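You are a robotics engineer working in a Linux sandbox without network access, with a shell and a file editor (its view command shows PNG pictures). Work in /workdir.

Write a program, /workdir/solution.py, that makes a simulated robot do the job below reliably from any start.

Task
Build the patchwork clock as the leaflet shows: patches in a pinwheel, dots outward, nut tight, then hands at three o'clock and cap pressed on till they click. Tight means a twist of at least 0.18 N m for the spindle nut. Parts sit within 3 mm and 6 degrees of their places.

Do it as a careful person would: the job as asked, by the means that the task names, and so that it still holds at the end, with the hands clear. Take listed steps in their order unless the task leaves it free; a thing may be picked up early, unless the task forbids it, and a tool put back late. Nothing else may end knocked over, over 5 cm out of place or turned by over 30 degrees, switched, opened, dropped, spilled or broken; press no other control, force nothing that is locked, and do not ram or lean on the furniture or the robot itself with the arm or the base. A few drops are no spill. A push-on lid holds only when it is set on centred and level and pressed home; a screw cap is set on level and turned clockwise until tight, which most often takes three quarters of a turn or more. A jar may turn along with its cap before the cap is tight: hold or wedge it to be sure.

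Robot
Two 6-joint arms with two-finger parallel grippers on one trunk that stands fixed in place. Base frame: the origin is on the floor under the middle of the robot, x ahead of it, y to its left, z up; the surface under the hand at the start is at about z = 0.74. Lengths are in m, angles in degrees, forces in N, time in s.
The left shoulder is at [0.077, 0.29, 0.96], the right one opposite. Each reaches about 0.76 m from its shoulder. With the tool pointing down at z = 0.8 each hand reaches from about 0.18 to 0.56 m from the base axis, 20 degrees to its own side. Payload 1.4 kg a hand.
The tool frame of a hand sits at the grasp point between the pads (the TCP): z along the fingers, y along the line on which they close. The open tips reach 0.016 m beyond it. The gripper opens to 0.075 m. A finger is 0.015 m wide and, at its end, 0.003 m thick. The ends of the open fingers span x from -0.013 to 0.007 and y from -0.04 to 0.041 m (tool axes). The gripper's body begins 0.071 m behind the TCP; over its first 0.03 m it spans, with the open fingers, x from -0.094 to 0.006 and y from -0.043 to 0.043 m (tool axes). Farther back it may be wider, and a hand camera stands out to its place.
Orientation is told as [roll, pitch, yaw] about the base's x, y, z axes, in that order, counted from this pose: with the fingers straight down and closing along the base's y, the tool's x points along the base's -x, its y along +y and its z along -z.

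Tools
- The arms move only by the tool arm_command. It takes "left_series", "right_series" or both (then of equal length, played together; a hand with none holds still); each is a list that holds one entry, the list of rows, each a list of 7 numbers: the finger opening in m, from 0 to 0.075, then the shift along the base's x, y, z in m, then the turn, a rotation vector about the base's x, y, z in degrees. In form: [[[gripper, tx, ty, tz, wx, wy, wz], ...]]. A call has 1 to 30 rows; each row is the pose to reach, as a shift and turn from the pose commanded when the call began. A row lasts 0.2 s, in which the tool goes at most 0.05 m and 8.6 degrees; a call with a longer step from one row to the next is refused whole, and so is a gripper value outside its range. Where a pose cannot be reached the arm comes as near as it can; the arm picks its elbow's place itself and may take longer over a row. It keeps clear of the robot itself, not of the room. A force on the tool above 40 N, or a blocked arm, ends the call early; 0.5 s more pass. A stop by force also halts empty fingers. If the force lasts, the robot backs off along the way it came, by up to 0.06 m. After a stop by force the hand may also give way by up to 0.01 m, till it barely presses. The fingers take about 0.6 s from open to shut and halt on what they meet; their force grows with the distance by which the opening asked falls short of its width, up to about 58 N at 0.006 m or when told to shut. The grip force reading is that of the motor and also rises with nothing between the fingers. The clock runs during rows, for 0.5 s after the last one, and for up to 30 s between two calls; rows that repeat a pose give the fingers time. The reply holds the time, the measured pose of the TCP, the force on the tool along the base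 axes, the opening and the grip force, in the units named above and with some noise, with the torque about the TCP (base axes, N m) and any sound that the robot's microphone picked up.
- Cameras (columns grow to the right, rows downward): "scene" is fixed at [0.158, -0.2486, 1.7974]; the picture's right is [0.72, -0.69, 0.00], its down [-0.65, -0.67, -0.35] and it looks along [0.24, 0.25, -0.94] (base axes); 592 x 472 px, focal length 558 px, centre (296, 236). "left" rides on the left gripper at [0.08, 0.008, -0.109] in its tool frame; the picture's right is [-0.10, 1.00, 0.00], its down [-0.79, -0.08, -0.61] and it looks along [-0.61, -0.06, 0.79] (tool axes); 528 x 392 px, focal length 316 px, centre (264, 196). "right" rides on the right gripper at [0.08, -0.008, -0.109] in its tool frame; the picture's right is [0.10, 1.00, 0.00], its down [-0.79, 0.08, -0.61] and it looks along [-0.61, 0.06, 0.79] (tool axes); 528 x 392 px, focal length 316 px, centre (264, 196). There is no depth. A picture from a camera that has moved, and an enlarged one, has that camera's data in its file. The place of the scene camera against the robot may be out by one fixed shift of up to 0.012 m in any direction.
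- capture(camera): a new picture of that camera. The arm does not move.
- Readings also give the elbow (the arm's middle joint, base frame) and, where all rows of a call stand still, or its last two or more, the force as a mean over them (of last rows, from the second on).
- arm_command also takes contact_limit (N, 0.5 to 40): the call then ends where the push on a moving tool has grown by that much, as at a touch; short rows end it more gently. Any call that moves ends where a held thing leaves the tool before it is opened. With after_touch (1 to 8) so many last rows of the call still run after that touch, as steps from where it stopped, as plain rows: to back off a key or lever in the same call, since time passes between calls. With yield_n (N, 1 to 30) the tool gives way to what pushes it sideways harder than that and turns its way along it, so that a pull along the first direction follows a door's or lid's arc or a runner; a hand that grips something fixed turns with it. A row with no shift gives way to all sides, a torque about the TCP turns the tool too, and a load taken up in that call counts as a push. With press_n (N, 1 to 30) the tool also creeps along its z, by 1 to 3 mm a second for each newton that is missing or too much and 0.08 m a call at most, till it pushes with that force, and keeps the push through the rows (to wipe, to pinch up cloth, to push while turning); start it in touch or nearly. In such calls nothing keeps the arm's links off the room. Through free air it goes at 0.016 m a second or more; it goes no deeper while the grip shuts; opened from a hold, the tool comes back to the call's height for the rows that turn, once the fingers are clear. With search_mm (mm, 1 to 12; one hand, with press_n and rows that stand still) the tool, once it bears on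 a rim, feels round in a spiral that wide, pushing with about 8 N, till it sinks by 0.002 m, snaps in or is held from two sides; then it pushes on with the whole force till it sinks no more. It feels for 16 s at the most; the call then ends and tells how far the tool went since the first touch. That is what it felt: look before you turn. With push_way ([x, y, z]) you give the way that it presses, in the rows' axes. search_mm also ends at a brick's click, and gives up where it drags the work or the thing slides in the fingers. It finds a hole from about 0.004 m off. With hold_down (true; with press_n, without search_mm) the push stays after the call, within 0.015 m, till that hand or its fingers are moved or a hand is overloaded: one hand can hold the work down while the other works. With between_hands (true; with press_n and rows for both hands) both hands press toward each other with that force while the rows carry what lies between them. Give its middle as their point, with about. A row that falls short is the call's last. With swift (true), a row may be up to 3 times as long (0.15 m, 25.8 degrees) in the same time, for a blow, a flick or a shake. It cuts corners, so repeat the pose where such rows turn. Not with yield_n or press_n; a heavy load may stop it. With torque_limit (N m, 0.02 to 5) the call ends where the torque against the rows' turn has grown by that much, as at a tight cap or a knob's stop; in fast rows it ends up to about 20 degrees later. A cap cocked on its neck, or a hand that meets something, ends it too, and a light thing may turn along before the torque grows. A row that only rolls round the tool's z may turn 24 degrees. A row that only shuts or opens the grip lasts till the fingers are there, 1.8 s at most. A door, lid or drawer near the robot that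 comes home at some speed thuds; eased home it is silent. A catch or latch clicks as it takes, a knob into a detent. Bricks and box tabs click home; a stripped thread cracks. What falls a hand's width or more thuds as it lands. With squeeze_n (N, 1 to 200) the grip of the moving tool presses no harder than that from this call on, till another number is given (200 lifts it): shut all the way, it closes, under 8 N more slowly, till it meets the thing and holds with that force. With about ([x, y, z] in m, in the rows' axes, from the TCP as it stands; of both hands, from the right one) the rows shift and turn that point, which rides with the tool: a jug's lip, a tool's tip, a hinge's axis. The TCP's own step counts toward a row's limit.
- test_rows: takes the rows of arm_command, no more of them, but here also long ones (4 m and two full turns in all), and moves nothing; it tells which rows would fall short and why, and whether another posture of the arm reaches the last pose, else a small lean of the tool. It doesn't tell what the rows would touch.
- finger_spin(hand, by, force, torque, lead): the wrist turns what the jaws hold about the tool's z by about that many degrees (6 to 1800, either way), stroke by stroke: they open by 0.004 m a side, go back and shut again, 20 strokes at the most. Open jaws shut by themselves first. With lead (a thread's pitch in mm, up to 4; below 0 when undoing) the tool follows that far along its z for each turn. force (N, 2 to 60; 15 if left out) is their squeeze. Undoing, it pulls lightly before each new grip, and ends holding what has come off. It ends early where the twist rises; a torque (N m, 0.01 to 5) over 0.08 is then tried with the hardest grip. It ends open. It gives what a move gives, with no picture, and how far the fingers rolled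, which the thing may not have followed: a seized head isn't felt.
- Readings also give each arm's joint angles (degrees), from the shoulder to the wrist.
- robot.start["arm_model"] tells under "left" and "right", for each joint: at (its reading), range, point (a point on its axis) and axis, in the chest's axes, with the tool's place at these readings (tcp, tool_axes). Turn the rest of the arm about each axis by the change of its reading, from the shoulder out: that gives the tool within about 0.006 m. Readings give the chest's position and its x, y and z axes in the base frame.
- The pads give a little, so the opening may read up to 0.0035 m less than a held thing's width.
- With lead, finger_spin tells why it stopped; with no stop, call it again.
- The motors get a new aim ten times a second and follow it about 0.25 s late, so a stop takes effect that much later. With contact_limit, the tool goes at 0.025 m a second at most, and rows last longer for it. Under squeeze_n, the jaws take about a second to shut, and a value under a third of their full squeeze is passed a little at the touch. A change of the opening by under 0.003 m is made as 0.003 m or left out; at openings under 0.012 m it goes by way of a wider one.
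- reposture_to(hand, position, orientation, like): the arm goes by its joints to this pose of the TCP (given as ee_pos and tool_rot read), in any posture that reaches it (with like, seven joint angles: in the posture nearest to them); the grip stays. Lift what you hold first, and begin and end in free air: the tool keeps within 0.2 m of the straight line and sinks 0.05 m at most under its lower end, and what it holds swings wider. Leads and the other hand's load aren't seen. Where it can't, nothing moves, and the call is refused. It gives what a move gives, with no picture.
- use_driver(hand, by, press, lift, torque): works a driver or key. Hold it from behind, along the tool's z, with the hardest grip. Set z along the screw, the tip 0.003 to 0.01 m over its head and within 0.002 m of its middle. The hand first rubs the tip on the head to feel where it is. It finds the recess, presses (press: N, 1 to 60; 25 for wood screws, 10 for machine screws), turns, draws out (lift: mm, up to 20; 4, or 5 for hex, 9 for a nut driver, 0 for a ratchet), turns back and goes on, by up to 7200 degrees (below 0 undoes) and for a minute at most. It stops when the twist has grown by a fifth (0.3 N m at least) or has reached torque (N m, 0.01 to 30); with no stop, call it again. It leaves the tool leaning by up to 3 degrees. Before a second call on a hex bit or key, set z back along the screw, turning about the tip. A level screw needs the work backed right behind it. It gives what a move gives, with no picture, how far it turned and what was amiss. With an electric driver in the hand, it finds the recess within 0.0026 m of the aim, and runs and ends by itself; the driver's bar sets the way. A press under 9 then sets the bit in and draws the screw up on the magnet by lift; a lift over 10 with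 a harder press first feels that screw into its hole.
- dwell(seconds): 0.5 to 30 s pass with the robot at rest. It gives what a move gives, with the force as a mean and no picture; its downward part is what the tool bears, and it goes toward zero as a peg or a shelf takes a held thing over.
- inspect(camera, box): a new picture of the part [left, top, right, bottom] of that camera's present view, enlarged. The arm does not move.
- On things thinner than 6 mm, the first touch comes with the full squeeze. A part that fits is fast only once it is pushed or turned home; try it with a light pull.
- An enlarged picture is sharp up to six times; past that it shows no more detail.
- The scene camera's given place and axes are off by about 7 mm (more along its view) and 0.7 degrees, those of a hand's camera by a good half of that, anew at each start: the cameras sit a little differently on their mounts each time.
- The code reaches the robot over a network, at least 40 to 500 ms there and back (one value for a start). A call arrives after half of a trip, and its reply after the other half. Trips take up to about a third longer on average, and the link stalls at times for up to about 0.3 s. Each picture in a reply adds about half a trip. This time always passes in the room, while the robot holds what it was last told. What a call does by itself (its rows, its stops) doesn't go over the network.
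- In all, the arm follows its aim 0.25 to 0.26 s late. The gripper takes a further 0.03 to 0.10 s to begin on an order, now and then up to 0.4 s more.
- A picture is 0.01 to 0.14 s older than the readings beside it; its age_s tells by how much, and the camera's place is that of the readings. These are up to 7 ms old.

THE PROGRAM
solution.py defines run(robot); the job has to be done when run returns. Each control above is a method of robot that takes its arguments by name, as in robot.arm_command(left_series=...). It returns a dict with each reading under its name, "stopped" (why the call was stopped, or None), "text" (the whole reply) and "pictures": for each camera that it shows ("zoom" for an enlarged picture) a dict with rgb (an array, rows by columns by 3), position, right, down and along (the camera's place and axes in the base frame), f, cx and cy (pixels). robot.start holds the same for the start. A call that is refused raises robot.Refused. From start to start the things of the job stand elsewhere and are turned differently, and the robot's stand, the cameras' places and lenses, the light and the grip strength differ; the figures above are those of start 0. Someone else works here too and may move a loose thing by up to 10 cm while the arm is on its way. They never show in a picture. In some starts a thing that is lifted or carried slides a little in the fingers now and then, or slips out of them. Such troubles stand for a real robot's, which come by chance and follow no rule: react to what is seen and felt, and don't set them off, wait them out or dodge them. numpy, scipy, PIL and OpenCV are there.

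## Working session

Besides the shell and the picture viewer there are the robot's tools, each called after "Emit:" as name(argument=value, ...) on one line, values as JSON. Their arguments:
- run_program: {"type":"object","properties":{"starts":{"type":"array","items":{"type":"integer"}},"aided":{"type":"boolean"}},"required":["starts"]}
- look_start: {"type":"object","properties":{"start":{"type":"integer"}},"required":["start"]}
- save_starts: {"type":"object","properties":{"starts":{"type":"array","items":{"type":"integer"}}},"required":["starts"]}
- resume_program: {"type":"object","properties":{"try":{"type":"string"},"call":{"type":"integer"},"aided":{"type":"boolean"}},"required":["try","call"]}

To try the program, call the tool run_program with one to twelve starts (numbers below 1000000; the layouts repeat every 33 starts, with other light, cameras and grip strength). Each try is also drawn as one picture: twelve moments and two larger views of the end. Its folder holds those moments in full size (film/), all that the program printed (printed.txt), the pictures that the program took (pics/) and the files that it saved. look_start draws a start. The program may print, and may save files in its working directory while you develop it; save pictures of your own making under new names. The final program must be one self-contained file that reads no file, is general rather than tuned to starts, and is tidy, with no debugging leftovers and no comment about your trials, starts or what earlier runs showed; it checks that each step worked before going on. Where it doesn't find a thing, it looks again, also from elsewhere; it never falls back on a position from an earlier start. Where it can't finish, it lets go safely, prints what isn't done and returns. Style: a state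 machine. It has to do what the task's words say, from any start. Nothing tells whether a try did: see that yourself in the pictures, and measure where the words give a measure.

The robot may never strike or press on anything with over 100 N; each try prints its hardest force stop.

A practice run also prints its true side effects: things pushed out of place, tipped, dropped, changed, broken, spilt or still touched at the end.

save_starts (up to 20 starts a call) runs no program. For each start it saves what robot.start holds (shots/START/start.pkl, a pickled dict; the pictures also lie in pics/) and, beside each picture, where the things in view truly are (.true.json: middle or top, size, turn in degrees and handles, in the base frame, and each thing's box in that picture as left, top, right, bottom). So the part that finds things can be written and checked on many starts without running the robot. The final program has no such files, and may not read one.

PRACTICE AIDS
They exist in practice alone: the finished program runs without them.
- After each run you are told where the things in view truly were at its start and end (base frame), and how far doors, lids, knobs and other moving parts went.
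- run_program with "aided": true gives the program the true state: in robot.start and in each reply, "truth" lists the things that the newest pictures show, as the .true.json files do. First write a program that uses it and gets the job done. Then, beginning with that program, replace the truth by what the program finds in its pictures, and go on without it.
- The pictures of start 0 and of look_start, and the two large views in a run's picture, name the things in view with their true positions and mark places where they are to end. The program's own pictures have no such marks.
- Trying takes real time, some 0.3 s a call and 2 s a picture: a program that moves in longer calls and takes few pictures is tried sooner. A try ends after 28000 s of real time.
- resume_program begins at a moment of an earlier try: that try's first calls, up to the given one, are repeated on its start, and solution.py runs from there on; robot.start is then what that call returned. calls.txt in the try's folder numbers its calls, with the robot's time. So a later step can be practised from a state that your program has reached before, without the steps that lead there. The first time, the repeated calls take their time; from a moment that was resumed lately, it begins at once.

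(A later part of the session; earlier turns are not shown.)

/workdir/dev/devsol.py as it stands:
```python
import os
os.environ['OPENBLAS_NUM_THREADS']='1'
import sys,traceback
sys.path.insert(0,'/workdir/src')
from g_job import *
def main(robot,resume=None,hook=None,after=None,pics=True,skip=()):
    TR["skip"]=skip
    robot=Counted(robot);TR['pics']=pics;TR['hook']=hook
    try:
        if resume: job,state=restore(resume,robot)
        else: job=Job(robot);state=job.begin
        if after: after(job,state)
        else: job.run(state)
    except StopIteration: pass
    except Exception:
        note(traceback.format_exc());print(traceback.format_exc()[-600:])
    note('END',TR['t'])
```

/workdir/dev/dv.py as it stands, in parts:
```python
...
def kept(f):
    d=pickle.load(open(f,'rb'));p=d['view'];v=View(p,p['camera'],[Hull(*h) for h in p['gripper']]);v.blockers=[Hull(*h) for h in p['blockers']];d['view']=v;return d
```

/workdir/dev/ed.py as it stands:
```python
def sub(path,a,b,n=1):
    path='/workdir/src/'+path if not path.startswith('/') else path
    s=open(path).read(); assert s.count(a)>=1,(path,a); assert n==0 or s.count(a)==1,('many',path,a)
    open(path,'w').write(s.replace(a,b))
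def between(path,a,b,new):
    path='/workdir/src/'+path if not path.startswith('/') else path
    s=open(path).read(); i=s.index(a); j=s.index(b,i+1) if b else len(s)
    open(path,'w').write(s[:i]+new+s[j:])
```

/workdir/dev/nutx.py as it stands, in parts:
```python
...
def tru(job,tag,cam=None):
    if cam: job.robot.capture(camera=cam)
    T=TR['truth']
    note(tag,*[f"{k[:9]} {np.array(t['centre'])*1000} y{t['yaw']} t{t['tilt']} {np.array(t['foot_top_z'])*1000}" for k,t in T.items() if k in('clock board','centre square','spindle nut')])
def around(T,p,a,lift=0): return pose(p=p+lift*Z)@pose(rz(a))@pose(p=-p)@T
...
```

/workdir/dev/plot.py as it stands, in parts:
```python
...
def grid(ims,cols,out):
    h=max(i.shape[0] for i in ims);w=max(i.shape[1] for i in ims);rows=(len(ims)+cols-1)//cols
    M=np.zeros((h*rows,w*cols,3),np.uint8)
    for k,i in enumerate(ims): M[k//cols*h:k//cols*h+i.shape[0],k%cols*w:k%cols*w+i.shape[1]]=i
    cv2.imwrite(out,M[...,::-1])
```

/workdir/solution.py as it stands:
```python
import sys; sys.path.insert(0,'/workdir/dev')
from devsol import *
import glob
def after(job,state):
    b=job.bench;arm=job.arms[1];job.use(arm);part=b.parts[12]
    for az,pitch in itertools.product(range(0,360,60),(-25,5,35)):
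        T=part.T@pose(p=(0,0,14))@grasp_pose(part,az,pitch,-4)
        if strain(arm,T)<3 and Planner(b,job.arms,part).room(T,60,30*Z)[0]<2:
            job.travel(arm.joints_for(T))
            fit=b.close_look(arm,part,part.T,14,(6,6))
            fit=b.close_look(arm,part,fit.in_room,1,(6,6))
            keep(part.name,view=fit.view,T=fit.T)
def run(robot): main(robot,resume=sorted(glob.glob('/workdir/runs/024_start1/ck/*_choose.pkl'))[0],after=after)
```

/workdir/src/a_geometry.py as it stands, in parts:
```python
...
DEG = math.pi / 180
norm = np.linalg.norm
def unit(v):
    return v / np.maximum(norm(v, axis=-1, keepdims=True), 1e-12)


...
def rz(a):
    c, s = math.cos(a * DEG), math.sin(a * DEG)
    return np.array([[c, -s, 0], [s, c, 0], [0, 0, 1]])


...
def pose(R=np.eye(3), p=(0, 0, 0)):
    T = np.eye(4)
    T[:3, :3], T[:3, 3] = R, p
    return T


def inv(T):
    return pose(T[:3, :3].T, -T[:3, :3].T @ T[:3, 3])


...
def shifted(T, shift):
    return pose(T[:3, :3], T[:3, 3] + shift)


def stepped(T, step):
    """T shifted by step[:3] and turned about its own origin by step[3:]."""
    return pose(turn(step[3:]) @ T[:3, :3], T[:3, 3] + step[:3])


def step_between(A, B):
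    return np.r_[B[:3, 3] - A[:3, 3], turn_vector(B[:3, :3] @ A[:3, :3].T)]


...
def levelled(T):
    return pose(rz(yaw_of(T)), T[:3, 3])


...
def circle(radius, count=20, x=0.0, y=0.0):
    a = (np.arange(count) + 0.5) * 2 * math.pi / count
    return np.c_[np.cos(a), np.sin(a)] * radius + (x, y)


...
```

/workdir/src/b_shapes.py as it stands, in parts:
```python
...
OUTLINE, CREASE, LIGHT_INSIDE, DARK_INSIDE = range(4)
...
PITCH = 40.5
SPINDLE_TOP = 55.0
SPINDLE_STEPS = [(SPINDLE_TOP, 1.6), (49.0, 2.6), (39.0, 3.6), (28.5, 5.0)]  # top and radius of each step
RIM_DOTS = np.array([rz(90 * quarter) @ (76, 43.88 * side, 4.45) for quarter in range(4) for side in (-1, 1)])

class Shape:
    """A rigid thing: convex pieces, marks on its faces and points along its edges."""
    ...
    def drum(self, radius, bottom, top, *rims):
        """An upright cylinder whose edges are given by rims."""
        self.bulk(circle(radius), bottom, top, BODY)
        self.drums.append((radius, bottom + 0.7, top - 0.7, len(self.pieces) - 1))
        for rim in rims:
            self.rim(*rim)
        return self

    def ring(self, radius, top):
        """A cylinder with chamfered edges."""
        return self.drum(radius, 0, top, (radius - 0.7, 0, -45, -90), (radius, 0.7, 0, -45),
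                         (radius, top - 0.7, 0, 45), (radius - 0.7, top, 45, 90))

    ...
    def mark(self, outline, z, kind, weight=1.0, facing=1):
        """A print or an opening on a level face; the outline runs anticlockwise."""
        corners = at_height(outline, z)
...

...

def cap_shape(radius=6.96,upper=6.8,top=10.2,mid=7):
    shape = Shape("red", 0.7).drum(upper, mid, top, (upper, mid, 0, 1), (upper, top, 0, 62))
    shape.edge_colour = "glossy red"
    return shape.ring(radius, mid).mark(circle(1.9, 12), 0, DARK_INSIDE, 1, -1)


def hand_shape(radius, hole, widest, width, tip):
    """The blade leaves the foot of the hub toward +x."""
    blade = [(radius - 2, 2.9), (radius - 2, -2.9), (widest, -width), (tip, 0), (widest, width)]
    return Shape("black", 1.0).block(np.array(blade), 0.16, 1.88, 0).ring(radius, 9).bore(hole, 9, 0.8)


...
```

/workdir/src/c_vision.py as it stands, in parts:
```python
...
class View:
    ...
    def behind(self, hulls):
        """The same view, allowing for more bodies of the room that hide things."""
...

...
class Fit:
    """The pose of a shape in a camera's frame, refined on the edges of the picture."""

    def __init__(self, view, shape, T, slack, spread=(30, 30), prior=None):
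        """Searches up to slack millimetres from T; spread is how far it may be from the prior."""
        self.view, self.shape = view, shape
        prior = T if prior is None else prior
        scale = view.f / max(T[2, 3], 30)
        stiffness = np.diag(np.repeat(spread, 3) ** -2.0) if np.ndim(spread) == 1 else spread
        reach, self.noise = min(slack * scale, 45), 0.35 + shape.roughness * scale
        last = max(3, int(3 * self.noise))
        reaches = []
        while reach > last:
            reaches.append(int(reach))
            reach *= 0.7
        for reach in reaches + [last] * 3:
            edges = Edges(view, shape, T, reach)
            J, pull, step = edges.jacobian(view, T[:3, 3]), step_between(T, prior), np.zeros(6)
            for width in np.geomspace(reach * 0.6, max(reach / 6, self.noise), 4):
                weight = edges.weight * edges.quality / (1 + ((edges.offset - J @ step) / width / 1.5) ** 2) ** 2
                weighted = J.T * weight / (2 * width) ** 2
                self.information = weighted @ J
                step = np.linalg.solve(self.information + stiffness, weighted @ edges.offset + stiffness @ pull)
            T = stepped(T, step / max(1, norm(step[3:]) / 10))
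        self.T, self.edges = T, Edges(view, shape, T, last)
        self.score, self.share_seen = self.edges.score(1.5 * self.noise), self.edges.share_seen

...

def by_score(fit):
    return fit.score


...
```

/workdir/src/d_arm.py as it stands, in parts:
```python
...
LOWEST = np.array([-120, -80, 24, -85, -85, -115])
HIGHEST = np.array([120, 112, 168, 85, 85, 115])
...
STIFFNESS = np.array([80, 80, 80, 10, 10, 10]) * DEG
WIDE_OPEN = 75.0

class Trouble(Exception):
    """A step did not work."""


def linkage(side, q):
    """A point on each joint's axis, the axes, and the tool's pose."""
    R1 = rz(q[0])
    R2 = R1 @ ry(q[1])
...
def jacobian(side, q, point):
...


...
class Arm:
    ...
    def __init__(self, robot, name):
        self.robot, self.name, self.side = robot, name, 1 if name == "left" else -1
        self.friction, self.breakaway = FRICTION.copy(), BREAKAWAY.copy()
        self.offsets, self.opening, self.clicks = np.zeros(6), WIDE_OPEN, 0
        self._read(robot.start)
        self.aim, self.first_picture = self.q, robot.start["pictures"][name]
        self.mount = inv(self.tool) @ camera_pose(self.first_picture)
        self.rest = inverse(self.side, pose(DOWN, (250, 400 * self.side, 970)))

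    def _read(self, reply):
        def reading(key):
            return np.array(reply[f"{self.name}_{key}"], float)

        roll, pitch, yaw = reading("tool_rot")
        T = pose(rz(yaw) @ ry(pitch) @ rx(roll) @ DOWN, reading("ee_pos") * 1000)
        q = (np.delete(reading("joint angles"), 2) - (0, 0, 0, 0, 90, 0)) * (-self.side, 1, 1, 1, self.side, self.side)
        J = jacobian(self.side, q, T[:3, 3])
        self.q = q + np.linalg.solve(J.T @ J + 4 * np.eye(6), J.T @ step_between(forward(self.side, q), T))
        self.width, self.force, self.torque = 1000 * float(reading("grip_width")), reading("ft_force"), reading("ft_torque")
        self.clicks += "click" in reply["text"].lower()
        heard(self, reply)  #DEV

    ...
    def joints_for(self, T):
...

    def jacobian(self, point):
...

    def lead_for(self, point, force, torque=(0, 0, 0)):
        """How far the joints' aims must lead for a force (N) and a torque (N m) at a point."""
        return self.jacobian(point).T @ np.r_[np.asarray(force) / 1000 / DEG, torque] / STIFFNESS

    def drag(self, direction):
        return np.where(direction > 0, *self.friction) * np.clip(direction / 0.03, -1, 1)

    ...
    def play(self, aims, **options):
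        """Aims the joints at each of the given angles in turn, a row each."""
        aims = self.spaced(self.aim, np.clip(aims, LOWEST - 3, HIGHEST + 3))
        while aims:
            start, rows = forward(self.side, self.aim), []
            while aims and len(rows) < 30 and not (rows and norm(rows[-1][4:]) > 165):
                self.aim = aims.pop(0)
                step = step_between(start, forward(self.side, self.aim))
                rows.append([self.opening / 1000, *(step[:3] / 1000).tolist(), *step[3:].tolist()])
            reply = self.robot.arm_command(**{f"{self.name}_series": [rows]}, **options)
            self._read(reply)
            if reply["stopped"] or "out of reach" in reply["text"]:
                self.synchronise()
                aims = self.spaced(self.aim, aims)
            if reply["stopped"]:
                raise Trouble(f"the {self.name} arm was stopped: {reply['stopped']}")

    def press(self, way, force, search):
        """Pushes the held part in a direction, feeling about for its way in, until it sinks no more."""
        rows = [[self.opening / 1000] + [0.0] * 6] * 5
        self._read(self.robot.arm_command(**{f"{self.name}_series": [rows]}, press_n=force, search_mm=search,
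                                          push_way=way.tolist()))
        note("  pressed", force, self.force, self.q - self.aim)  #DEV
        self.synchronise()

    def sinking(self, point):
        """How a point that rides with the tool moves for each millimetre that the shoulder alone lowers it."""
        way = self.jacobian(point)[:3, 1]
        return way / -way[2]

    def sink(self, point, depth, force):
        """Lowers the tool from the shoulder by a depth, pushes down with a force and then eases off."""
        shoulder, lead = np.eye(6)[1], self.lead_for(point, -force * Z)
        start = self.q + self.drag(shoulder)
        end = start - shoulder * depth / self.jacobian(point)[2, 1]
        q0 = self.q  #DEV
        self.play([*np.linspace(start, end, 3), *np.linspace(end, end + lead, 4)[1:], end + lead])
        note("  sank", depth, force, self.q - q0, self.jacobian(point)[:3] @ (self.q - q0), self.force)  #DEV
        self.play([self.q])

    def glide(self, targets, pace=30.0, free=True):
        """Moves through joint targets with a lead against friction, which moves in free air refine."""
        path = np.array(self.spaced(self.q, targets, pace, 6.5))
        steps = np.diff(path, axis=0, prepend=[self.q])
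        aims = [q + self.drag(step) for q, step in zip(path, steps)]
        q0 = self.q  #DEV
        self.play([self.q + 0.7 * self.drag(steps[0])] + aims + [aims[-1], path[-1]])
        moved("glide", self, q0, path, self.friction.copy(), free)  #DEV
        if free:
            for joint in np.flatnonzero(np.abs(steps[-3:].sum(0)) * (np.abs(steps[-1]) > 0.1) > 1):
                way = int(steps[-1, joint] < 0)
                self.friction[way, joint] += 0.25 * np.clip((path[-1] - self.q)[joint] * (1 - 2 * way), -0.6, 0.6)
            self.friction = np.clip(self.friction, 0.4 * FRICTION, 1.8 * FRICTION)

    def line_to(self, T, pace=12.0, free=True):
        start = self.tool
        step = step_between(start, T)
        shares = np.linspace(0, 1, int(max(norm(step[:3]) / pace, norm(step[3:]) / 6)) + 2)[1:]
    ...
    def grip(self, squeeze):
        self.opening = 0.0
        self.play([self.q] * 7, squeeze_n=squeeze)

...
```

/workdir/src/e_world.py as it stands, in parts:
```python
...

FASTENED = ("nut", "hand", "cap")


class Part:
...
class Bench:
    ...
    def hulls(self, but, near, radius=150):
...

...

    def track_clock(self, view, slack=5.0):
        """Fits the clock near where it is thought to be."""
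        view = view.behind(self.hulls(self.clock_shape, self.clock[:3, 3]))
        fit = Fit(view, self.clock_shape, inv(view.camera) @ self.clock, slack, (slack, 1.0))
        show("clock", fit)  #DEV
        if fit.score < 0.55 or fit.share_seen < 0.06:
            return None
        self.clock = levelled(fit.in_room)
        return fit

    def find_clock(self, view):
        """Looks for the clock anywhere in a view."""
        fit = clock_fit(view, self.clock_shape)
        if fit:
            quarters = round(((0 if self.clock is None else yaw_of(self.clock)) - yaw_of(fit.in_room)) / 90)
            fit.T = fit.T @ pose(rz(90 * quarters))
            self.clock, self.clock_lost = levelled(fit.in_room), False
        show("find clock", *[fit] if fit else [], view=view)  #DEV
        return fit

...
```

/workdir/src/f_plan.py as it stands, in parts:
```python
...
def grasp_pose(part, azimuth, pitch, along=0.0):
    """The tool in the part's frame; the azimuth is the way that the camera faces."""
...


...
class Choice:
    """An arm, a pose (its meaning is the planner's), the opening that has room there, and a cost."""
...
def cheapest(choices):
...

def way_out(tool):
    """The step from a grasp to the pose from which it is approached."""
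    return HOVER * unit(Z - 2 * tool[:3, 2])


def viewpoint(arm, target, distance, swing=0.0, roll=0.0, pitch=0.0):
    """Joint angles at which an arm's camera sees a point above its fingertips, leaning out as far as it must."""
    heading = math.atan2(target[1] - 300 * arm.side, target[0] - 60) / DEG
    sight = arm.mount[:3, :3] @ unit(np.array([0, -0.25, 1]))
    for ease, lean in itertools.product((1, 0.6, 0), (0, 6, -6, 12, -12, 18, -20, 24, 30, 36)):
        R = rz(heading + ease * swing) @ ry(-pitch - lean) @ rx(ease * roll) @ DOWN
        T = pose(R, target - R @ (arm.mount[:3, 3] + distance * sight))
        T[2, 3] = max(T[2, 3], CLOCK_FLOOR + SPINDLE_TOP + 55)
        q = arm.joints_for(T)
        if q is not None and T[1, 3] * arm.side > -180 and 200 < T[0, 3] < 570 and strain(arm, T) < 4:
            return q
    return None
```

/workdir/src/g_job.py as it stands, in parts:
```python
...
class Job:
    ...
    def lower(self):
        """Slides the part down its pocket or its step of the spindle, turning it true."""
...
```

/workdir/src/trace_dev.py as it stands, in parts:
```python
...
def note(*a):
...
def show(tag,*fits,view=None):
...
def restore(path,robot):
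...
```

View /workdir/dev/m1.png

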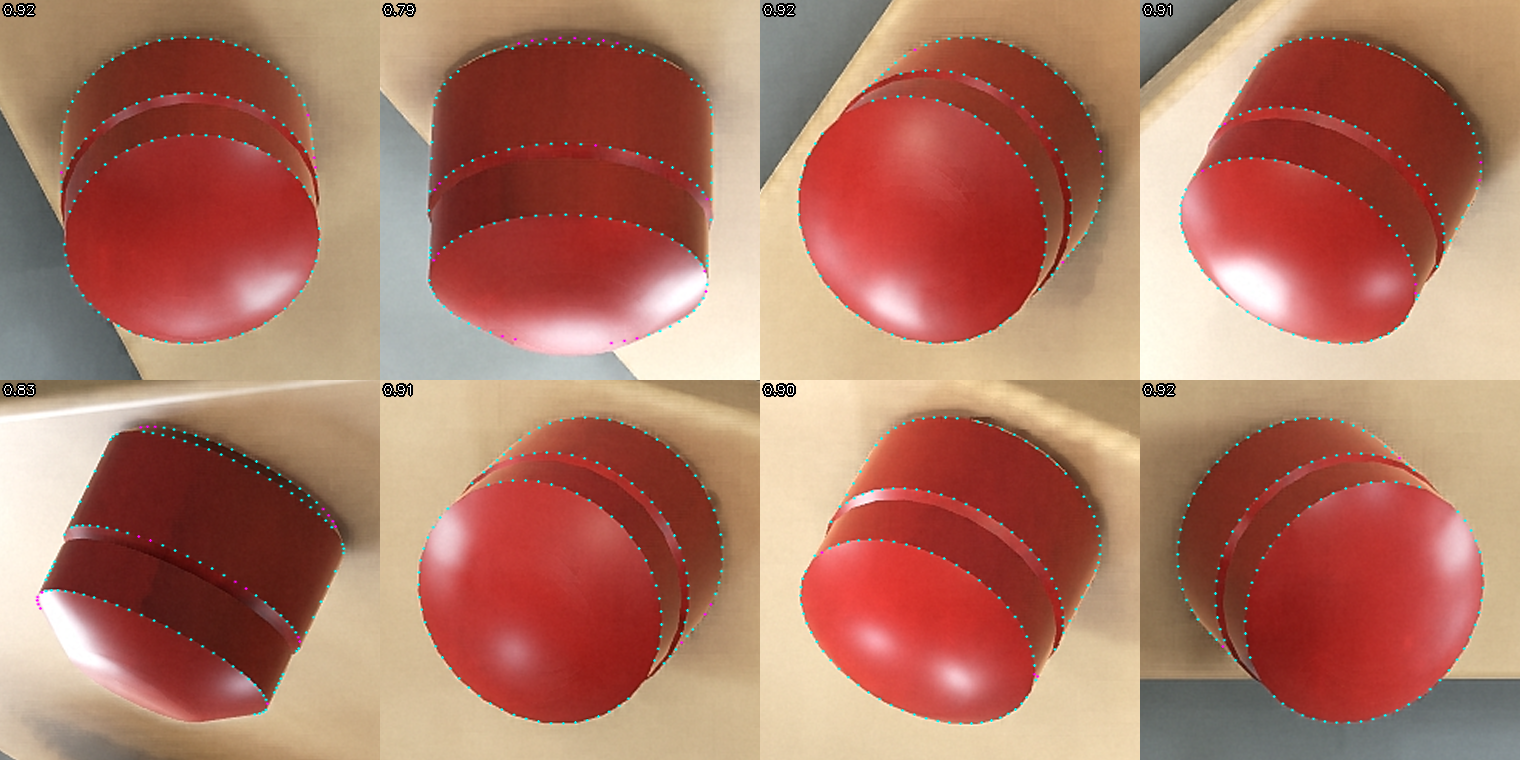

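```bash
cd /workdir && for r in 024_start1 024_start2 024_start6 024_start9 016_start0 016_start1; do f=$(ls runs/$r/ck | head -1); l=$(ls runs/$r/ck | tail -1); echo $r $l $(( $(stat -c %Y runs/$r/ck/$l) - $(stat -c %Y runs/$r/ck/$f) )) s, pics $(ls runs/$r/pics/*.png | wc -l) $(stat -c %y runs/$r/ck/$f); done; nproc; grep -h "STATE" runs/024_start9/trace.txt | awk '{print $1,$3,$5,$7}' | tr '\n' ';'; grep -l torque_limit runs/*/solution.py 2>/dev/null; grep -h TEXT runs/02[0-3]*/trace.txt | cut -c1-250 | sort | uniq | head; ls runs/023_start1
```

```text
024_start1 0632_recover.pkl 752 s, pics 361 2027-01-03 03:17:47.915104460 +0000
024_start2 0359_recover.pkl 497 s, pics 238 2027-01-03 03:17:47.011135779 +0000
024_start6 0425_recover.pkl 527 s, pics 249 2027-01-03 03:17:46.987104502 +0000
024_start9 0382_recover.pkl 423 s, pics 241 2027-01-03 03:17:47.847492072 +0000
016_start0 0336_finish.pkl 399 s, pics 181 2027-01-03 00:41:50.435524694 +0000
016_start1 0410_recover.pkl 417 s, pics 244 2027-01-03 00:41:37.152663965 +0000
2
[0] begin 0.00 0.46;[4] calibrate 5.20 0.48;[33] survey 59.10 3.69;[72] choose 85.60 10.99;[72] plan 85.60 10.99;[72] approach 85.60 11.03;[77] pick 91.80 11.73;[79] recover 94.40 11.95;[80] choose 96.70 11.96;[80] find 96.70 11.97;[85] plan 107.30 13.28;[85] approach 107.30 13.32;[90] pick 120.30 14.02;[92] recover 122.80 14.31;[93] choose 125.50 14.32;[93] find 125.50 14.33;[97] plan 135.30 15.27;[97] approach 135.30 15.30;[101] pick 140.40 15.99;[116] carry 154.20 16.45;[116] bring 154.20 16.47;[119] align 160.00 16.70;[130] insert 165.40 17.06;[134] align 168.40 17.17;[175] insert 188.30 18.57;[179] align 191.30 18.67;[184] insert 193.10 18.87;[188] align 196.20 18.97;[190] lower 196.20 19.08;[202] release 206.10 19.40;[208] choose 212.70 19.57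;[208] plan 212.70 19.57;[208] approach 212.70 19.67;[211] pick 224.80 19.79;[226] carry 237.80 20.20;[226] bring 237.80 20.23;[229] align 241.30 20.50;[267] insert 260.40 21.89;[271] align 263.50 22.00;[282] insert 268.20 22.42;[286] align 271.30 22.54;[297] insert 276.20 23.00;[301] align 279.20 23.10;[303] insert 279.20 23.21;[307] align 282.60 23.33;[336] insert 296.70 24.80;[340] align 299.80 25.09;[342] insert 299.80 25.41;[346] align 303.50 25.74;[348] insert 303.50 26.07;[352] align 307.40 26.18;[357] insert 309.20 26.55;[361] align 312.50 26.83;[366] insert 314.70 27.52;[370] recover 318.00 27.62;[370] release 318.00 27.62;[377] choose 324.20 28.23;[377] find 324.20 28.23;[382] plan 328.60 30.52;[382] recover 328.60 31.01;[217]    TEXT fingers rolled: 63.0
[217]    TEXT strokes: 4
[219]    TEXT fingers rolled: 2.0
[219]    TEXT stopped: the force on the tool changed by as much as was asked; the commanded pose is now the measured one
[219]    TEXT strokes: 2
[221]    TEXT fingers rolled: 0.0
[221]    TEXT stopped: the jaws are shut, and hold nothing
[221]    TEXT strokes: 0
[223]    TEXT fingers rolled: 0.0
[223]    TEXT stopped: the jaws are shut, and hold nothing
calls.txt
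film
film.png
pics
printed.txt
solution.py
trace.txt
```

```bash
cd /workdir && cat runs/023_start1/solution.py; for r in 021 022 023; do echo == $r; grep -h "centre sq" runs/${r}_start1/trace.txt | cut -c1-260 | sed 's/clock boa//; s/  */ /g' | tail -7; done; grep -h "stroke" runs/022_start1/trace.txt | cut -c1-260 | sed 's/  */ /g' | tail -5; grep -h "step" runs/023_start1/trace.txt | cut -c1-260 | sed 's/  */ /g' | head -24
```

```text
import sys; sys.path.insert(0,'/workdir/dev')
from nutx import *
def after(job,state):
    arm=job.arm
    arm.grip(50)
    steps(job,0,18,3)
    note('F10');steps(job,10,12,2)
    note('F20');steps(job,20,12,2)
def run(robot): main(robot,resume='/workdir/runs/022_start1/ck/0411_screw.pkl',after=after)
== 021
[232] after [444. -7. 782.] y-88.0 t0 [740. 825.] centre sq [432. -8. 779.] y95.0 t0 [770. 788.] spindle n [432. -7. 800.] y-42.0 t0 [796. 805.]
[258] after [444. -7. 782.] y-88.0 t0 [740. 825.] centre sq [431. -8. 779.] y95.0 t0 [770. 788.] spindle n [432. -8. 800.] y137.0 t0 [795. 804.]
[272] after [444. -7. 782.] y-88.0 t0 [740. 825.] centre sq [432. -8. 779.] y95.0 t0 [770. 788.] spindle n [432. -8. 799.] y-44.0 t0 [794. 803.]
[288] after [444. -7. 782.] y-88.0 t0 [740. 825.] centre sq [432. -8. 780.] y95.0 t4 [770. 789.] spindle n [432. -7. 798.] y135.0 t0 [794. 803.]
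[308] after [444. -7. 782.] y-88.0 t0 [740. 825.] centre sq [432. -8. 779.] y95.0 t0 [770. 788.] spindle n [432. -7. 797.] y-64.0 t0 [793. 802.]
[320] after [444. -7. 782.] y-88.0 t0 [740. 825.] centre sq [432. -8. 779.] y95.0 t0 [770. 788.] spindle n [432. -7. 796.] y89.0 t0 [792. 801.]
[332] after [444. -7. 782.] y-88.0 t0 [740. 825.] centre sq [432. -8. 779.] y95.0 t0 [770. 788.] spindle n [432. -7. 796.] y-103.0 t0 [791. 800.]
== 022
[353] before [445. -6. 782.] y-88.0 t0 [740. 825.] centre sq [433. -7. 779.] y95.0 t0 [770. 788.] spindle n [433. -7. 796.] y-103.0 t0 [791. 800.]
[357] after [445. -7. 782.] y-89.0 t0 [740. 825.] centre sq [433. -7. 779.] y94.0 t0 [770. 788.] spindle n [433. -7. 795.] y60.0 t0 [790. 799.]
[371] after [445. -7. 782.] y-91.0 t0 [740. 825.] centre sq [433. -7. 779.] y92.0 t0 [770. 788.] spindle n [433. -7. 794.] y-131.0 t0 [790. 799.]
[383] after [444. -8. 782.] y-91.0 t0 [740. 825.] centre sq [432. -8. 779.] y92.0 t0 [770. 788.] spindle n [432. -7. 793.] y48.0 t0 [789. 798.]
[397] after [444. -8. 782.] y-91.0 t0 [740. 825.] centre sq [432. -8. 779.] y92.0 t0 [770. 788.] spindle n [432. -8. 793.] y-133.0 t0 [788. 797.]
== 023
[369] stroke 195.00 q [ 37.86 54.74 62.09 67.06 -12.7 -99.11] lag [-0.16 1.62 -1.3 1.48 1.21 -1.13] F [-6.7 -4.4 -0.7] T [-0.07 -0.01 0.09] w 23.40 dp [-1.8 1.34 -1.55]
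[381] stroke 195.00 q [ 38.43 53.73 64.33 65.42 -14.08 -100.49] lag [ 0.48 1.58 -1.21 1.32 1.46 -0.69] F [-5.5 -7. 0.5] T [-0.11 0. 0.07] w 23.40 dp [-0.17 -0.71 -1.61]
[395] stroke 195.00 q [ 38.04 54. 64.13 65.54 -12.98 -100.8 ] lag [ 0.15 1.72 -1.58 1.76 1.04 -0.92] F [-7.2 -5.6 0.1] T [-0.08 0.03 0.07] w 23.40 dp [-2.25 2.01 -2.09]
 stroke(job,0)
 File "/workdir/dev/nutx.py", line 20, in stroke
[414] step -3.00 tool -3.32 nut -136.00 clock -91.00 0 lag [-0.01 -1.57 1.05 -1.86 0.52 -0.97] F [6.9 4.4 0.7] T [ 0.13 -0.07 0.06] w 24.60 dp [ 0.61 -0.48 0.41]
[416] step -6.00 tool -6.74 nut -139.00 clock -91.00 0 lag [-0.11 -1.43 0.8 -1.54 -0.9 -0.44] F [7.5 6. 1.1] T [-0.07 0.2 0.1 ] w 24.60 dp [ 0.66 -0.53 0.43]
[418] step -9.00 tool -9.37 nut -142.00 clock -91.00 0 lag [-0.09 -1.68 1.27 -2.03 -0.98 -0.84] F [ 5.5 3.5 -0.8] T [ 0.14 -0.08 0.07] w 24.60 dp [ 0.83 -0.72 0.42]
[420] step -12.00 tool -12.75 nut -145.00 clock -91.00 0 lag [-0.13 -1.59 1.06 -1.75 -0.98 -0.43] F [7.4 6.2 2. ] T [-0.01 0.13 0.07] w 24.60 dp [ 0.7 -0.4 0.28]
[422] step -15.00 tool -15.65 nut -148.00 clock -91.00 0 lag [-0.17 -1.56 1. -1.71 -0.93 -0.5 ] F [8.5 5.7 2.1] T [-0.04 0.17 0.08] w 24.60 dp [ 0.55 -0.27 0.31]
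[424] step -18.00 tool -18.30 nut -151.00 clock -91.00 0 lag [-0.18 -1.5 0.9 -1.68 -0.94 -0.85] F [7.6 5.6 1.1] T [-0.03 0.15 0.12] w 24.60 dp [ 0.49 -0.24 0.26]
[426] step -21.00 tool -21.14 nut -153.00 clock -91.00 0 lag [-0.05 -1.63 1.16 -1.95 -1.03 -1.15] F [8.5 5.9 1.2] T [-0.07 0.24 0.14] w 24.60 dp [ 1.14 -0.82 0.34]
[428] step -24.00 tool -23.97 nut -155.00 clock -91.00 0 lag [-0.18 -1.6 1.1 -1.98 -0.97 -1.21] F [7.8 5.2 1. ] T [-0.01 0.11 0.2 ] w 24.60 dp [ 0.39 -0.4 0.32]
[430] step -27.00 tool -27.29 nut -156.00 clock -91.00 0 lag [-0.11 -1.4 0.67 -1.55 -0.99 -0.95] F [ 3.6 3.8 -1.4] T [0. 0.07 0.16] w 24.20 dp [ 0.53 -0.79 0.1 ]
[432] step -30.00 tool -30.59 nut -156.00 clock -91.00 0 lag [-0.05 -1.59 1.02 -1.8 -1.09 -0.69] F [6. 4.8 0.3] T [0. 0.05 0.05] w 23.80 dp [ 0.7 -0.74 0.11]
[434] step -33.00 tool -34.24 nut -155.00 clock -91.00 0 lag [-0.08 -1.41 0.71 -1.45 -0.86 -0.02] F [7.3 6.2 1.2] T [-0.02 0.16 -0.03] w 23.40 dp [ 0.72 -0.99 0.23]
[436] step -36.00 tool -35.90 nut -155.00 clock -91.00 0 lag [-0.11 -1.61 1.09 -1.98 -1.08 -1.35] F [ 4.8 2.7 -1.1] T [0. 0.08 0.18] w 23.00 dp [ 0.64 -0.63 0.23]
[438] step -39.00 tool -38.55 nut -157.00 clock -91.00 0 lag [-0.13 -1.19 0.3 -1.25 -1.12 -1.68] F [ 5.6 5. -0.3] T [0.01 0.05 0.3 ] w 23.00 dp [ 0.64 -0.38 0.25]
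[440] step -42.00 tool -41.27 nut -160.00 clock -93.00 0 lag [-0.21 -1.38 0.67 -1.49 -1.04 -1.9 ] F [ 6.1 4.2 -0.3] T [-0.01 0.04 0.26] w 23.00 dp [0.89 0.22 0.27]
[442] step -45.00 tool -43.94 nut -162.00 clock -93.00 0 lag [-0.15 -1.47 0.84 -1.67 -1.14 -2.29] F [7.8 4.3 1.1] T [0. 0.07 0.37] w 23.00 dp [ 1.31 -0.05 0.27]
[444] step -48.00 tool -46.98 nut -164.00 clock -95.00 0 lag [-0.08 -1.6 1.04 -1.6 -1.22 -2.3 ] F [7.1 5.9 1.7] T [-0.03 0.04 0.37] w 23.00 dp [2.34 0.4 0.19]
[446] step -51.00 tool -50.99 nut -168.00 clock -99.00 0 lag [-0.09 -1.68 1.21 -1.38 -0.98 -1.3 ] F [ 4.7 4.4 -1.1] T [-0.01 0.02 0.12] w 23.00 dp [3.29 1.09 0.31]
[448] step -54.00 tool -53.23 nut -170.00 clock -100.00 0 lag [-0.09 -1.79 1.41 -1.51 -1.13 -2.05] F [ 6.3 4.3 -0.5] T [-0.03 0.04 0.36] w 23.00 dp [3.78 1.49 0.3 ]
[451] step -2.00 tool -0.43 nut -171.00 clock -100.00 0 lag [-0.01 1.83 2.37 -0.82 -1.38 -2.77] F [ 5. 3.4 10. ] T [ 0.05 -0.01 0.43] w 23.00 dp [-0.33 -0.83 -1.04]
[453] step -4.00 tool -1.89 nut -172.00 clock -100.00 0 lag [ 0.04 1.73 2.56 -1.03 -1.5 -3.34] F [4.7 2.6 9.3] T [0.01 0.03 0.5 ] w 23.00 dp [-0.1 -1.14 -1.12]
[455] step -6.00 tool -3.45 nut -173.00 clock -100.00 0 lag [-0. 1.67 2.66 -1.12 -1.61 -3.73] F [ 5. 4.2 10. ] T [0.01 0.03 0.55] w 23.00 dp [-0.33 -0.82 -1.15]
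[457] step -8.00 tool -5.26 nut -174.00 clock -100.00 0 lag [-0.02 1.62 2.76 -1.2 -1.64 -3.9 ] F [ 5.3 3.1 10.8] T [0.01 0.06 0.6 ] w 23.40 dp [-0.39 -0.71 -1.15]
[459] step -10.00 tool -7.15 nut -175.00 clock -101.00 0 lag [-0.05 2.02 1.92 -0.34 -1.67 -3.98] F [6. 3.7 9.3] T [0.01 0.09 0.68] w 23.40 dp [-0.49 -0.53 -1.49]
[461] step -12.00 tool -8.91 nut -176.00 clock -101.00 0 lag [-0.02 1.96 2.04 -0.43 -1.74 -4.23] F [3.9 2.7 7.6] T [0. 0.05 0.74] w 23.40 dp [-0.32 -0.67 -1.49]
```

```bash
cd /workdir/dev && python3 - <<'E'
from ed import *
between('b_shapes.py','def cap_shape(','def hand_shape','''def cap_shape():
    shape = Shape("red", 0.7).drum(6.78, 7, 10.03, (6.78, 7, 0, 1), (6.78, 10.03, 0, 62))
    shape.edge_colour = "glossy red"
    return shape.ring(6.96, 7).mark(circle(1.9, 12), 0, DARK_INSIDE, 1, -1)


''')
# arm
sub('d_arm.py','self.offsets, self.opening, self.clicks = np.zeros(6), WIDE_OPEN, 0','self.offsets, self.opening, self.clicked = np.zeros(6), WIDE_OPEN, False')
sub('d_arm.py','''        self.width, self.force, self.torque = 1000 * float(reading("grip_width")), reading("ft_force"), reading("ft_torque")
        self.clicks += "click" in reply["text"].lower()
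''','''        self.width, self.twist = 1000 * float(reading("grip_width")), reading("ft_torque")[2]
        self.force, self.torque = reading("ft_force"), reading("ft_torque")  #DEV
        self.clicked |= any(sound in str(reply.get("heard")) for sound in ("snap", "click"))
''')
sub('d_arm.py','''class Trouble(Exception):
    """A step did not work."""
''','''class Trouble(Exception):
    """A step did not work."""


class Stopped(Trouble):
    """A move was ended early by what the arm felt."""
''')
sub('d_arm.py','raise Trouble(f"the {self.name} arm was stopped','raise Stopped(f"the {self.name} arm was stopped')
between('d_arm.py','    def lead_for(','    def drag(','''    def lead_for(self, point, force, q):
        """How far the joints' aims must lead at some angles to push a point down with a force."""
        return -force / 1000 / DEG * jacobian(self.side, q + self.offsets, point)[2] / STIFFNESS

''')
between('d_arm.py','    def press(','    def sinking(','')
between('d_arm.py','    def sink(','    def glide(','''    def sink(self, point, depth, force):
        """Lowers a point from the shoulder by a depth, pushes with a force and eases off; tells how far it sank."""
        before, shoulder, rate = self.q, np.eye(6)[1], self.jacobian(point)[2]
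        start, lead = before + self.drag(shoulder), self.lead_for(point, force, before)
        end = start - shoulder * depth / rate[1]
        self.play([*np.linspace(start, end, 3), *np.linspace(end, end + lead, 4 + int(force / 6))[1:], end + lead])
        note("  sank", depth, force, self.q - before, self.jacobian(point)[:3] @ (self.q - before), self.force)  #DEV
        self.play([self.q])
        return rate @ (before - self.q)

    def circling(self, point, step, count):
        """Joint angles that take the tool clockwise round and down a thread through a point, as far as it can go."""
        path, tool = [], shifted(self.tool, -point)
        for turned in step * np.arange(1, count + 1):
            q = self.joints_for(pose(rz(-turned), point - Z * THREAD_LEAD * turned / 360) @ tool)
            if q is None or (q < LOWEST + 4).any():
                break
            path.append(q)
        return path

    def bear_along(self, path, point, force, **options):
        """Moves through joint angles while pushing a point down; the push stays."""
        steps = np.diff(path, axis=0, prepend=[self.q])
        aims = [q + self.drag(step) + self.lead_for(point, force, q) for q, step in zip(path, steps)]
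        self.play(aims + aims[-1:], **options)

''')
sub('d_arm.py','''        self.opening = 0.0
''','''        self.opening, self.clicked = 0.0, False
''')
sub('b_shapes.py','SPINDLE_TOP = 55.0\n','SPINDLE_TOP = 55.0\nTHREAD_LEAD = 1.5\n')
E
cat > rng.py <<'E'
from dv import *
from g_job import *
job,_=restore('/workdir/runs/024_start1/ck/0064_choose.pkl',None)
arm=job.arms[1];arm.offsets*=0;nut=job.bench.parts[9]
for d in (400,450,490,510,520,530,540,550,570):
    p=np.array([60+d*.8,-300+d*.6,790]);out=[]
    for pitch in (0,8,14,20,26,32,38):
        ok=[(q:=arm.joints_for(pose(p=p)@grasp_pose(nut,37+az,pitch))) is not None and (q>LOWEST+4).all() and (q<HIGHEST-4).all() for az in range(-130,131,5)]
        out.append((pitch,5*max([len(list(g)) for k,g in itertools.groupby(ok) if k],default=0)))
    print(d,out)
E
python3 rng.py
```

```text
400 [(0, 235), (8, 225), (14, 225), (20, 215), (26, 205), (32, 205), (38, 195)]
450 [(0, 235), (8, 225), (14, 225), (20, 215), (26, 205), (32, 205), (38, 195)]
490 [(0, 75), (8, 225), (14, 225), (20, 215), (26, 205), (32, 195), (38, 190)]
510 [(0, 45), (8, 225), (14, 225), (20, 205), (26, 195), (32, 185), (38, 175)]
520 [(0, 30), (8, 45), (14, 195), (20, 185), (26, 180), (32, 175), (38, 175)]
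530 [(0, 20), (8, 0), (14, 135), (20, 160), (26, 165), (32, 165), (38, 165)]
540 [(0, 5), (8, 0), (14, 25), (20, 135), (26, 145), (32, 155), (38, 155)]
550 [(0, 0), (8, 0), (14, 0), (20, 105), (26, 135), (32, 145), (38, 145)]
570 [(0, 0), (8, 0), (14, 0), (20, 0), (26, 95), (32, 115), (38, 130)]
```

```bash
cd /workdir/dev && cat > spv.py <<'E'
from dv import *
F=sorted(glob.glob('../runs/025_start2/keep/*hub*.pkl'))
ims=[cv2.resize(kept(f)['view'].rgb[:,68:460],(380,380)) for f in F[1:14:4]]
for r,c in (('024_start9',340),('024_start9',265),('024_start1',560),('024_start6',380)):
    G=sorted(glob.glob(f'../runs/{r}/dbg/*hour*'));f=min(G,key=lambda g:abs(int(os.path.basename(g)[:4])-c))
    ims.append(cv2.resize(cv2.imread(f)[:,68:460,::-1],(380,380)))
grid(ims,4,'m1.png')
E
python3 spv.py
```

```text
(no output)
```

View /workdir/dev/m1.png

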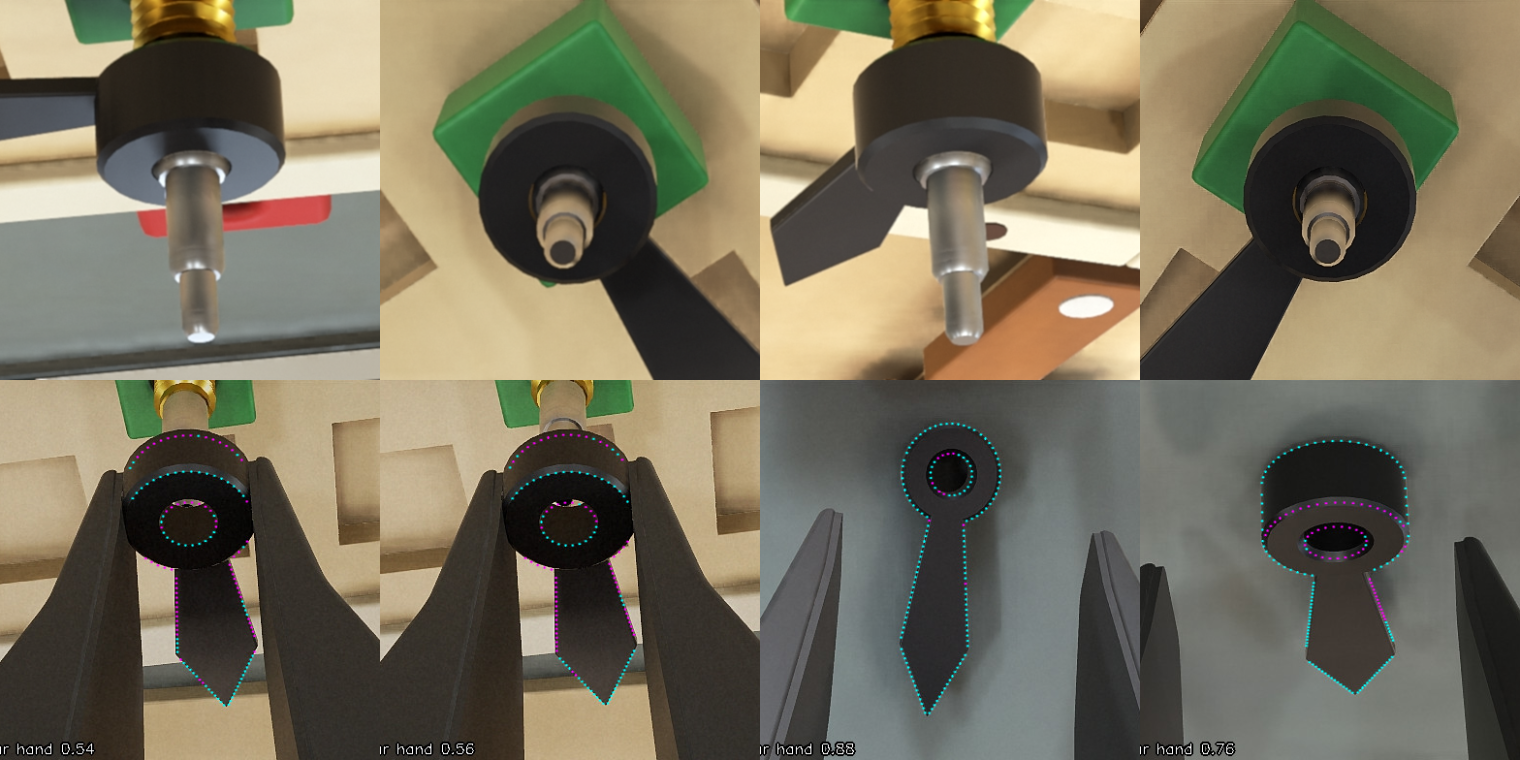

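```bash
cd /workdir/dev && sed -n '1,112p' ../src/a_geometry.py | grep -A7 "^def stepped\|^def step_between\|^def levelled\|^import" | head -60; python3 - <<'E'
from ed import *
between('e_world.py','    def track_clock(','    def find_clock(','''    def track_clock(self, view, slack=5.0):
        """Fits the clock near where it is thought to be; seated patches and the nut count within their play."""
        T = inv(view.camera) @ self.clock
        things = [(self.clock_shape, np.eye(4), np.zeros(6))]
        things += [(part.shape, part.seat, PLAY[part.kind]) for part in self.parts
                   if part.seat is not None and part.kind in PLAY]
        views = [view.behind(self.hulls(shape, self.clock[:3, 3])) for shape, _, _ in things]
        for reach in (slack, 2)[:len(things)]:
            fits = [Fit(behind, shape, T @ seat, reach, (reach, 1.5)) for behind, (shape, seat, _) in zip(views, things)]
            good = [(fit, play) for fit, (_, _, play) in zip(fits, things) if fit.score > 0.55 and fit.share_seen > 0.06]
            T = fused(T, good)
        show("clock", *fits)  #DEV
        if len(good) < len(things) / 2:
            return None
        self.clock = levelled(view.camera @ T)
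        fits[0].T = T
        return fits[0]

''')
sub('e_world.py','FASTENED = ("nut", "hand", "cap")\n','FASTENED = ("nut", "hand", "cap")\nPLAY = {"patch": np.array([0.5, 0.5, 0.15, 0.3, 0.3, 1.2]), "nut": np.array([0.2, 0.2, 0.4, 3, 3, 90])}\n')
sub('c_vision.py','def by_score(','''def fused(T, fits):
    """The pose near T of a carrier, from fits of things that ride on it, each with its play in the carrier's axes."""
    information, pull, axes = np.diag([0.01] * 3 + [0.2] * 3), np.zeros(6), np.kron(np.eye(2), T[:3, :3])
    for fit, play in fits:
        lever = np.eye(6)
        lever[:3, 3:] = np.cross(np.eye(3), fit.start[:3, 3] - T[:3, 3]).T * DEG
        depth = np.r_[unit(fit.T[:3, 3]), 0, 0, 0] * norm(play[:3])
        doubt = axes * play ** 2 @ axes.T + np.outer(depth, depth)
        weight = lever.T @ np.linalg.solve(np.eye(6) + fit.information @ doubt, fit.information)
        information, pull = information + weight @ lever, pull + weight @ step_between(fit.start, fit.T)
    return stepped(T, np.linalg.solve(information, pull))


def by_score(''')
sub('c_vision.py','''spread=(30, 30), prior=None):
        """Searches up to slack millimetres from T; spread is how far it may be from the prior."""
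        self.view, self.shape = view, shape
        prior = T if prior is None else prior
''','''spread=(30, 30)):
        """Searches up to slack millimetres from T; spread is how far it is likely to be shifted and turned."""
        self.view, self.shape, self.start = view, shape, T
''')
sub('c_vision.py',' if np.ndim(spread) == 1 else spread','')
sub('c_vision.py','step_between(T, prior)','step_between(T, self.start)')
sub('f_plan.py','''def way_out(tool):''','''def longest_stroke(arm, nut, place):
    """The grasp from which an arm turns the nut at a place farthest; the choice's pose is in the room's axes."""
    found = []
    for pitch in (14, 20, 26, 32):
        grasps = [grasp_pose(nut, heading(arm, place) + swing, pitch) for swing in range(-130, 131, 5)]
        angles = [arm.joints_for(shifted(grasp, place + 8 * Z)) for grasp in grasps]
        usable = [q is not None and (np.minimum(q - LOWEST, HIGHEST - q) > 6).all() for q in angles]
        for end in np.flatnonzero(usable):
            length = len(list(itertools.takewhile(bool, usable[end::-1])))
            found.append(Choice(pitch / 2 - length, arm, grasps[end], 50))
    return cheapest(found)


def heading(arm, point):
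    return math.atan2(point[1] - 300 * arm.side, point[0] - 60) / DEG


def way_out(tool):''')
sub('f_plan.py','''    heading = math.atan2(target[1] - 300 * arm.side, target[0] - 60) / DEG\n''','')
sub('f_plan.py','rz(heading + ease * swing)','rz(heading(arm, target) + ease * swing)')
E
```

```text
import copy
import itertools
import math
from dataclasses import dataclass, replace
from functools import cached_property

import cv2
import numpy as np
from scipy.optimize import least_squares
from scipy.spatial import ConvexHull, cKDTree

cv2.setNumThreads(1)

# ---------------------------------------------------------------- geometry

--
def stepped(T, step):
    """T shifted by step[:3] and turned about its own origin by step[3:]."""
    return pose(turn(step[3:]) @ T[:3, :3], T[:3, 3] + step[:3])


def step_between(A, B):
    return np.r_[B[:3, 3] - A[:3, 3], turn_vector(B[:3, :3] @ A[:3, :3].T)]


def tilt_of(T):
    return angle(T[:3, 2], Z)


--
def levelled(T):
    return pose(rz(yaw_of(T)), T[:3, 3])


def rectangle(half_x, half_y, x=0.0, y=0.0):
    return np.array([(1, 1), (-1, 1), (-1, -1), (1, -1)]) * (half_x, half_y) + (x, y)
```

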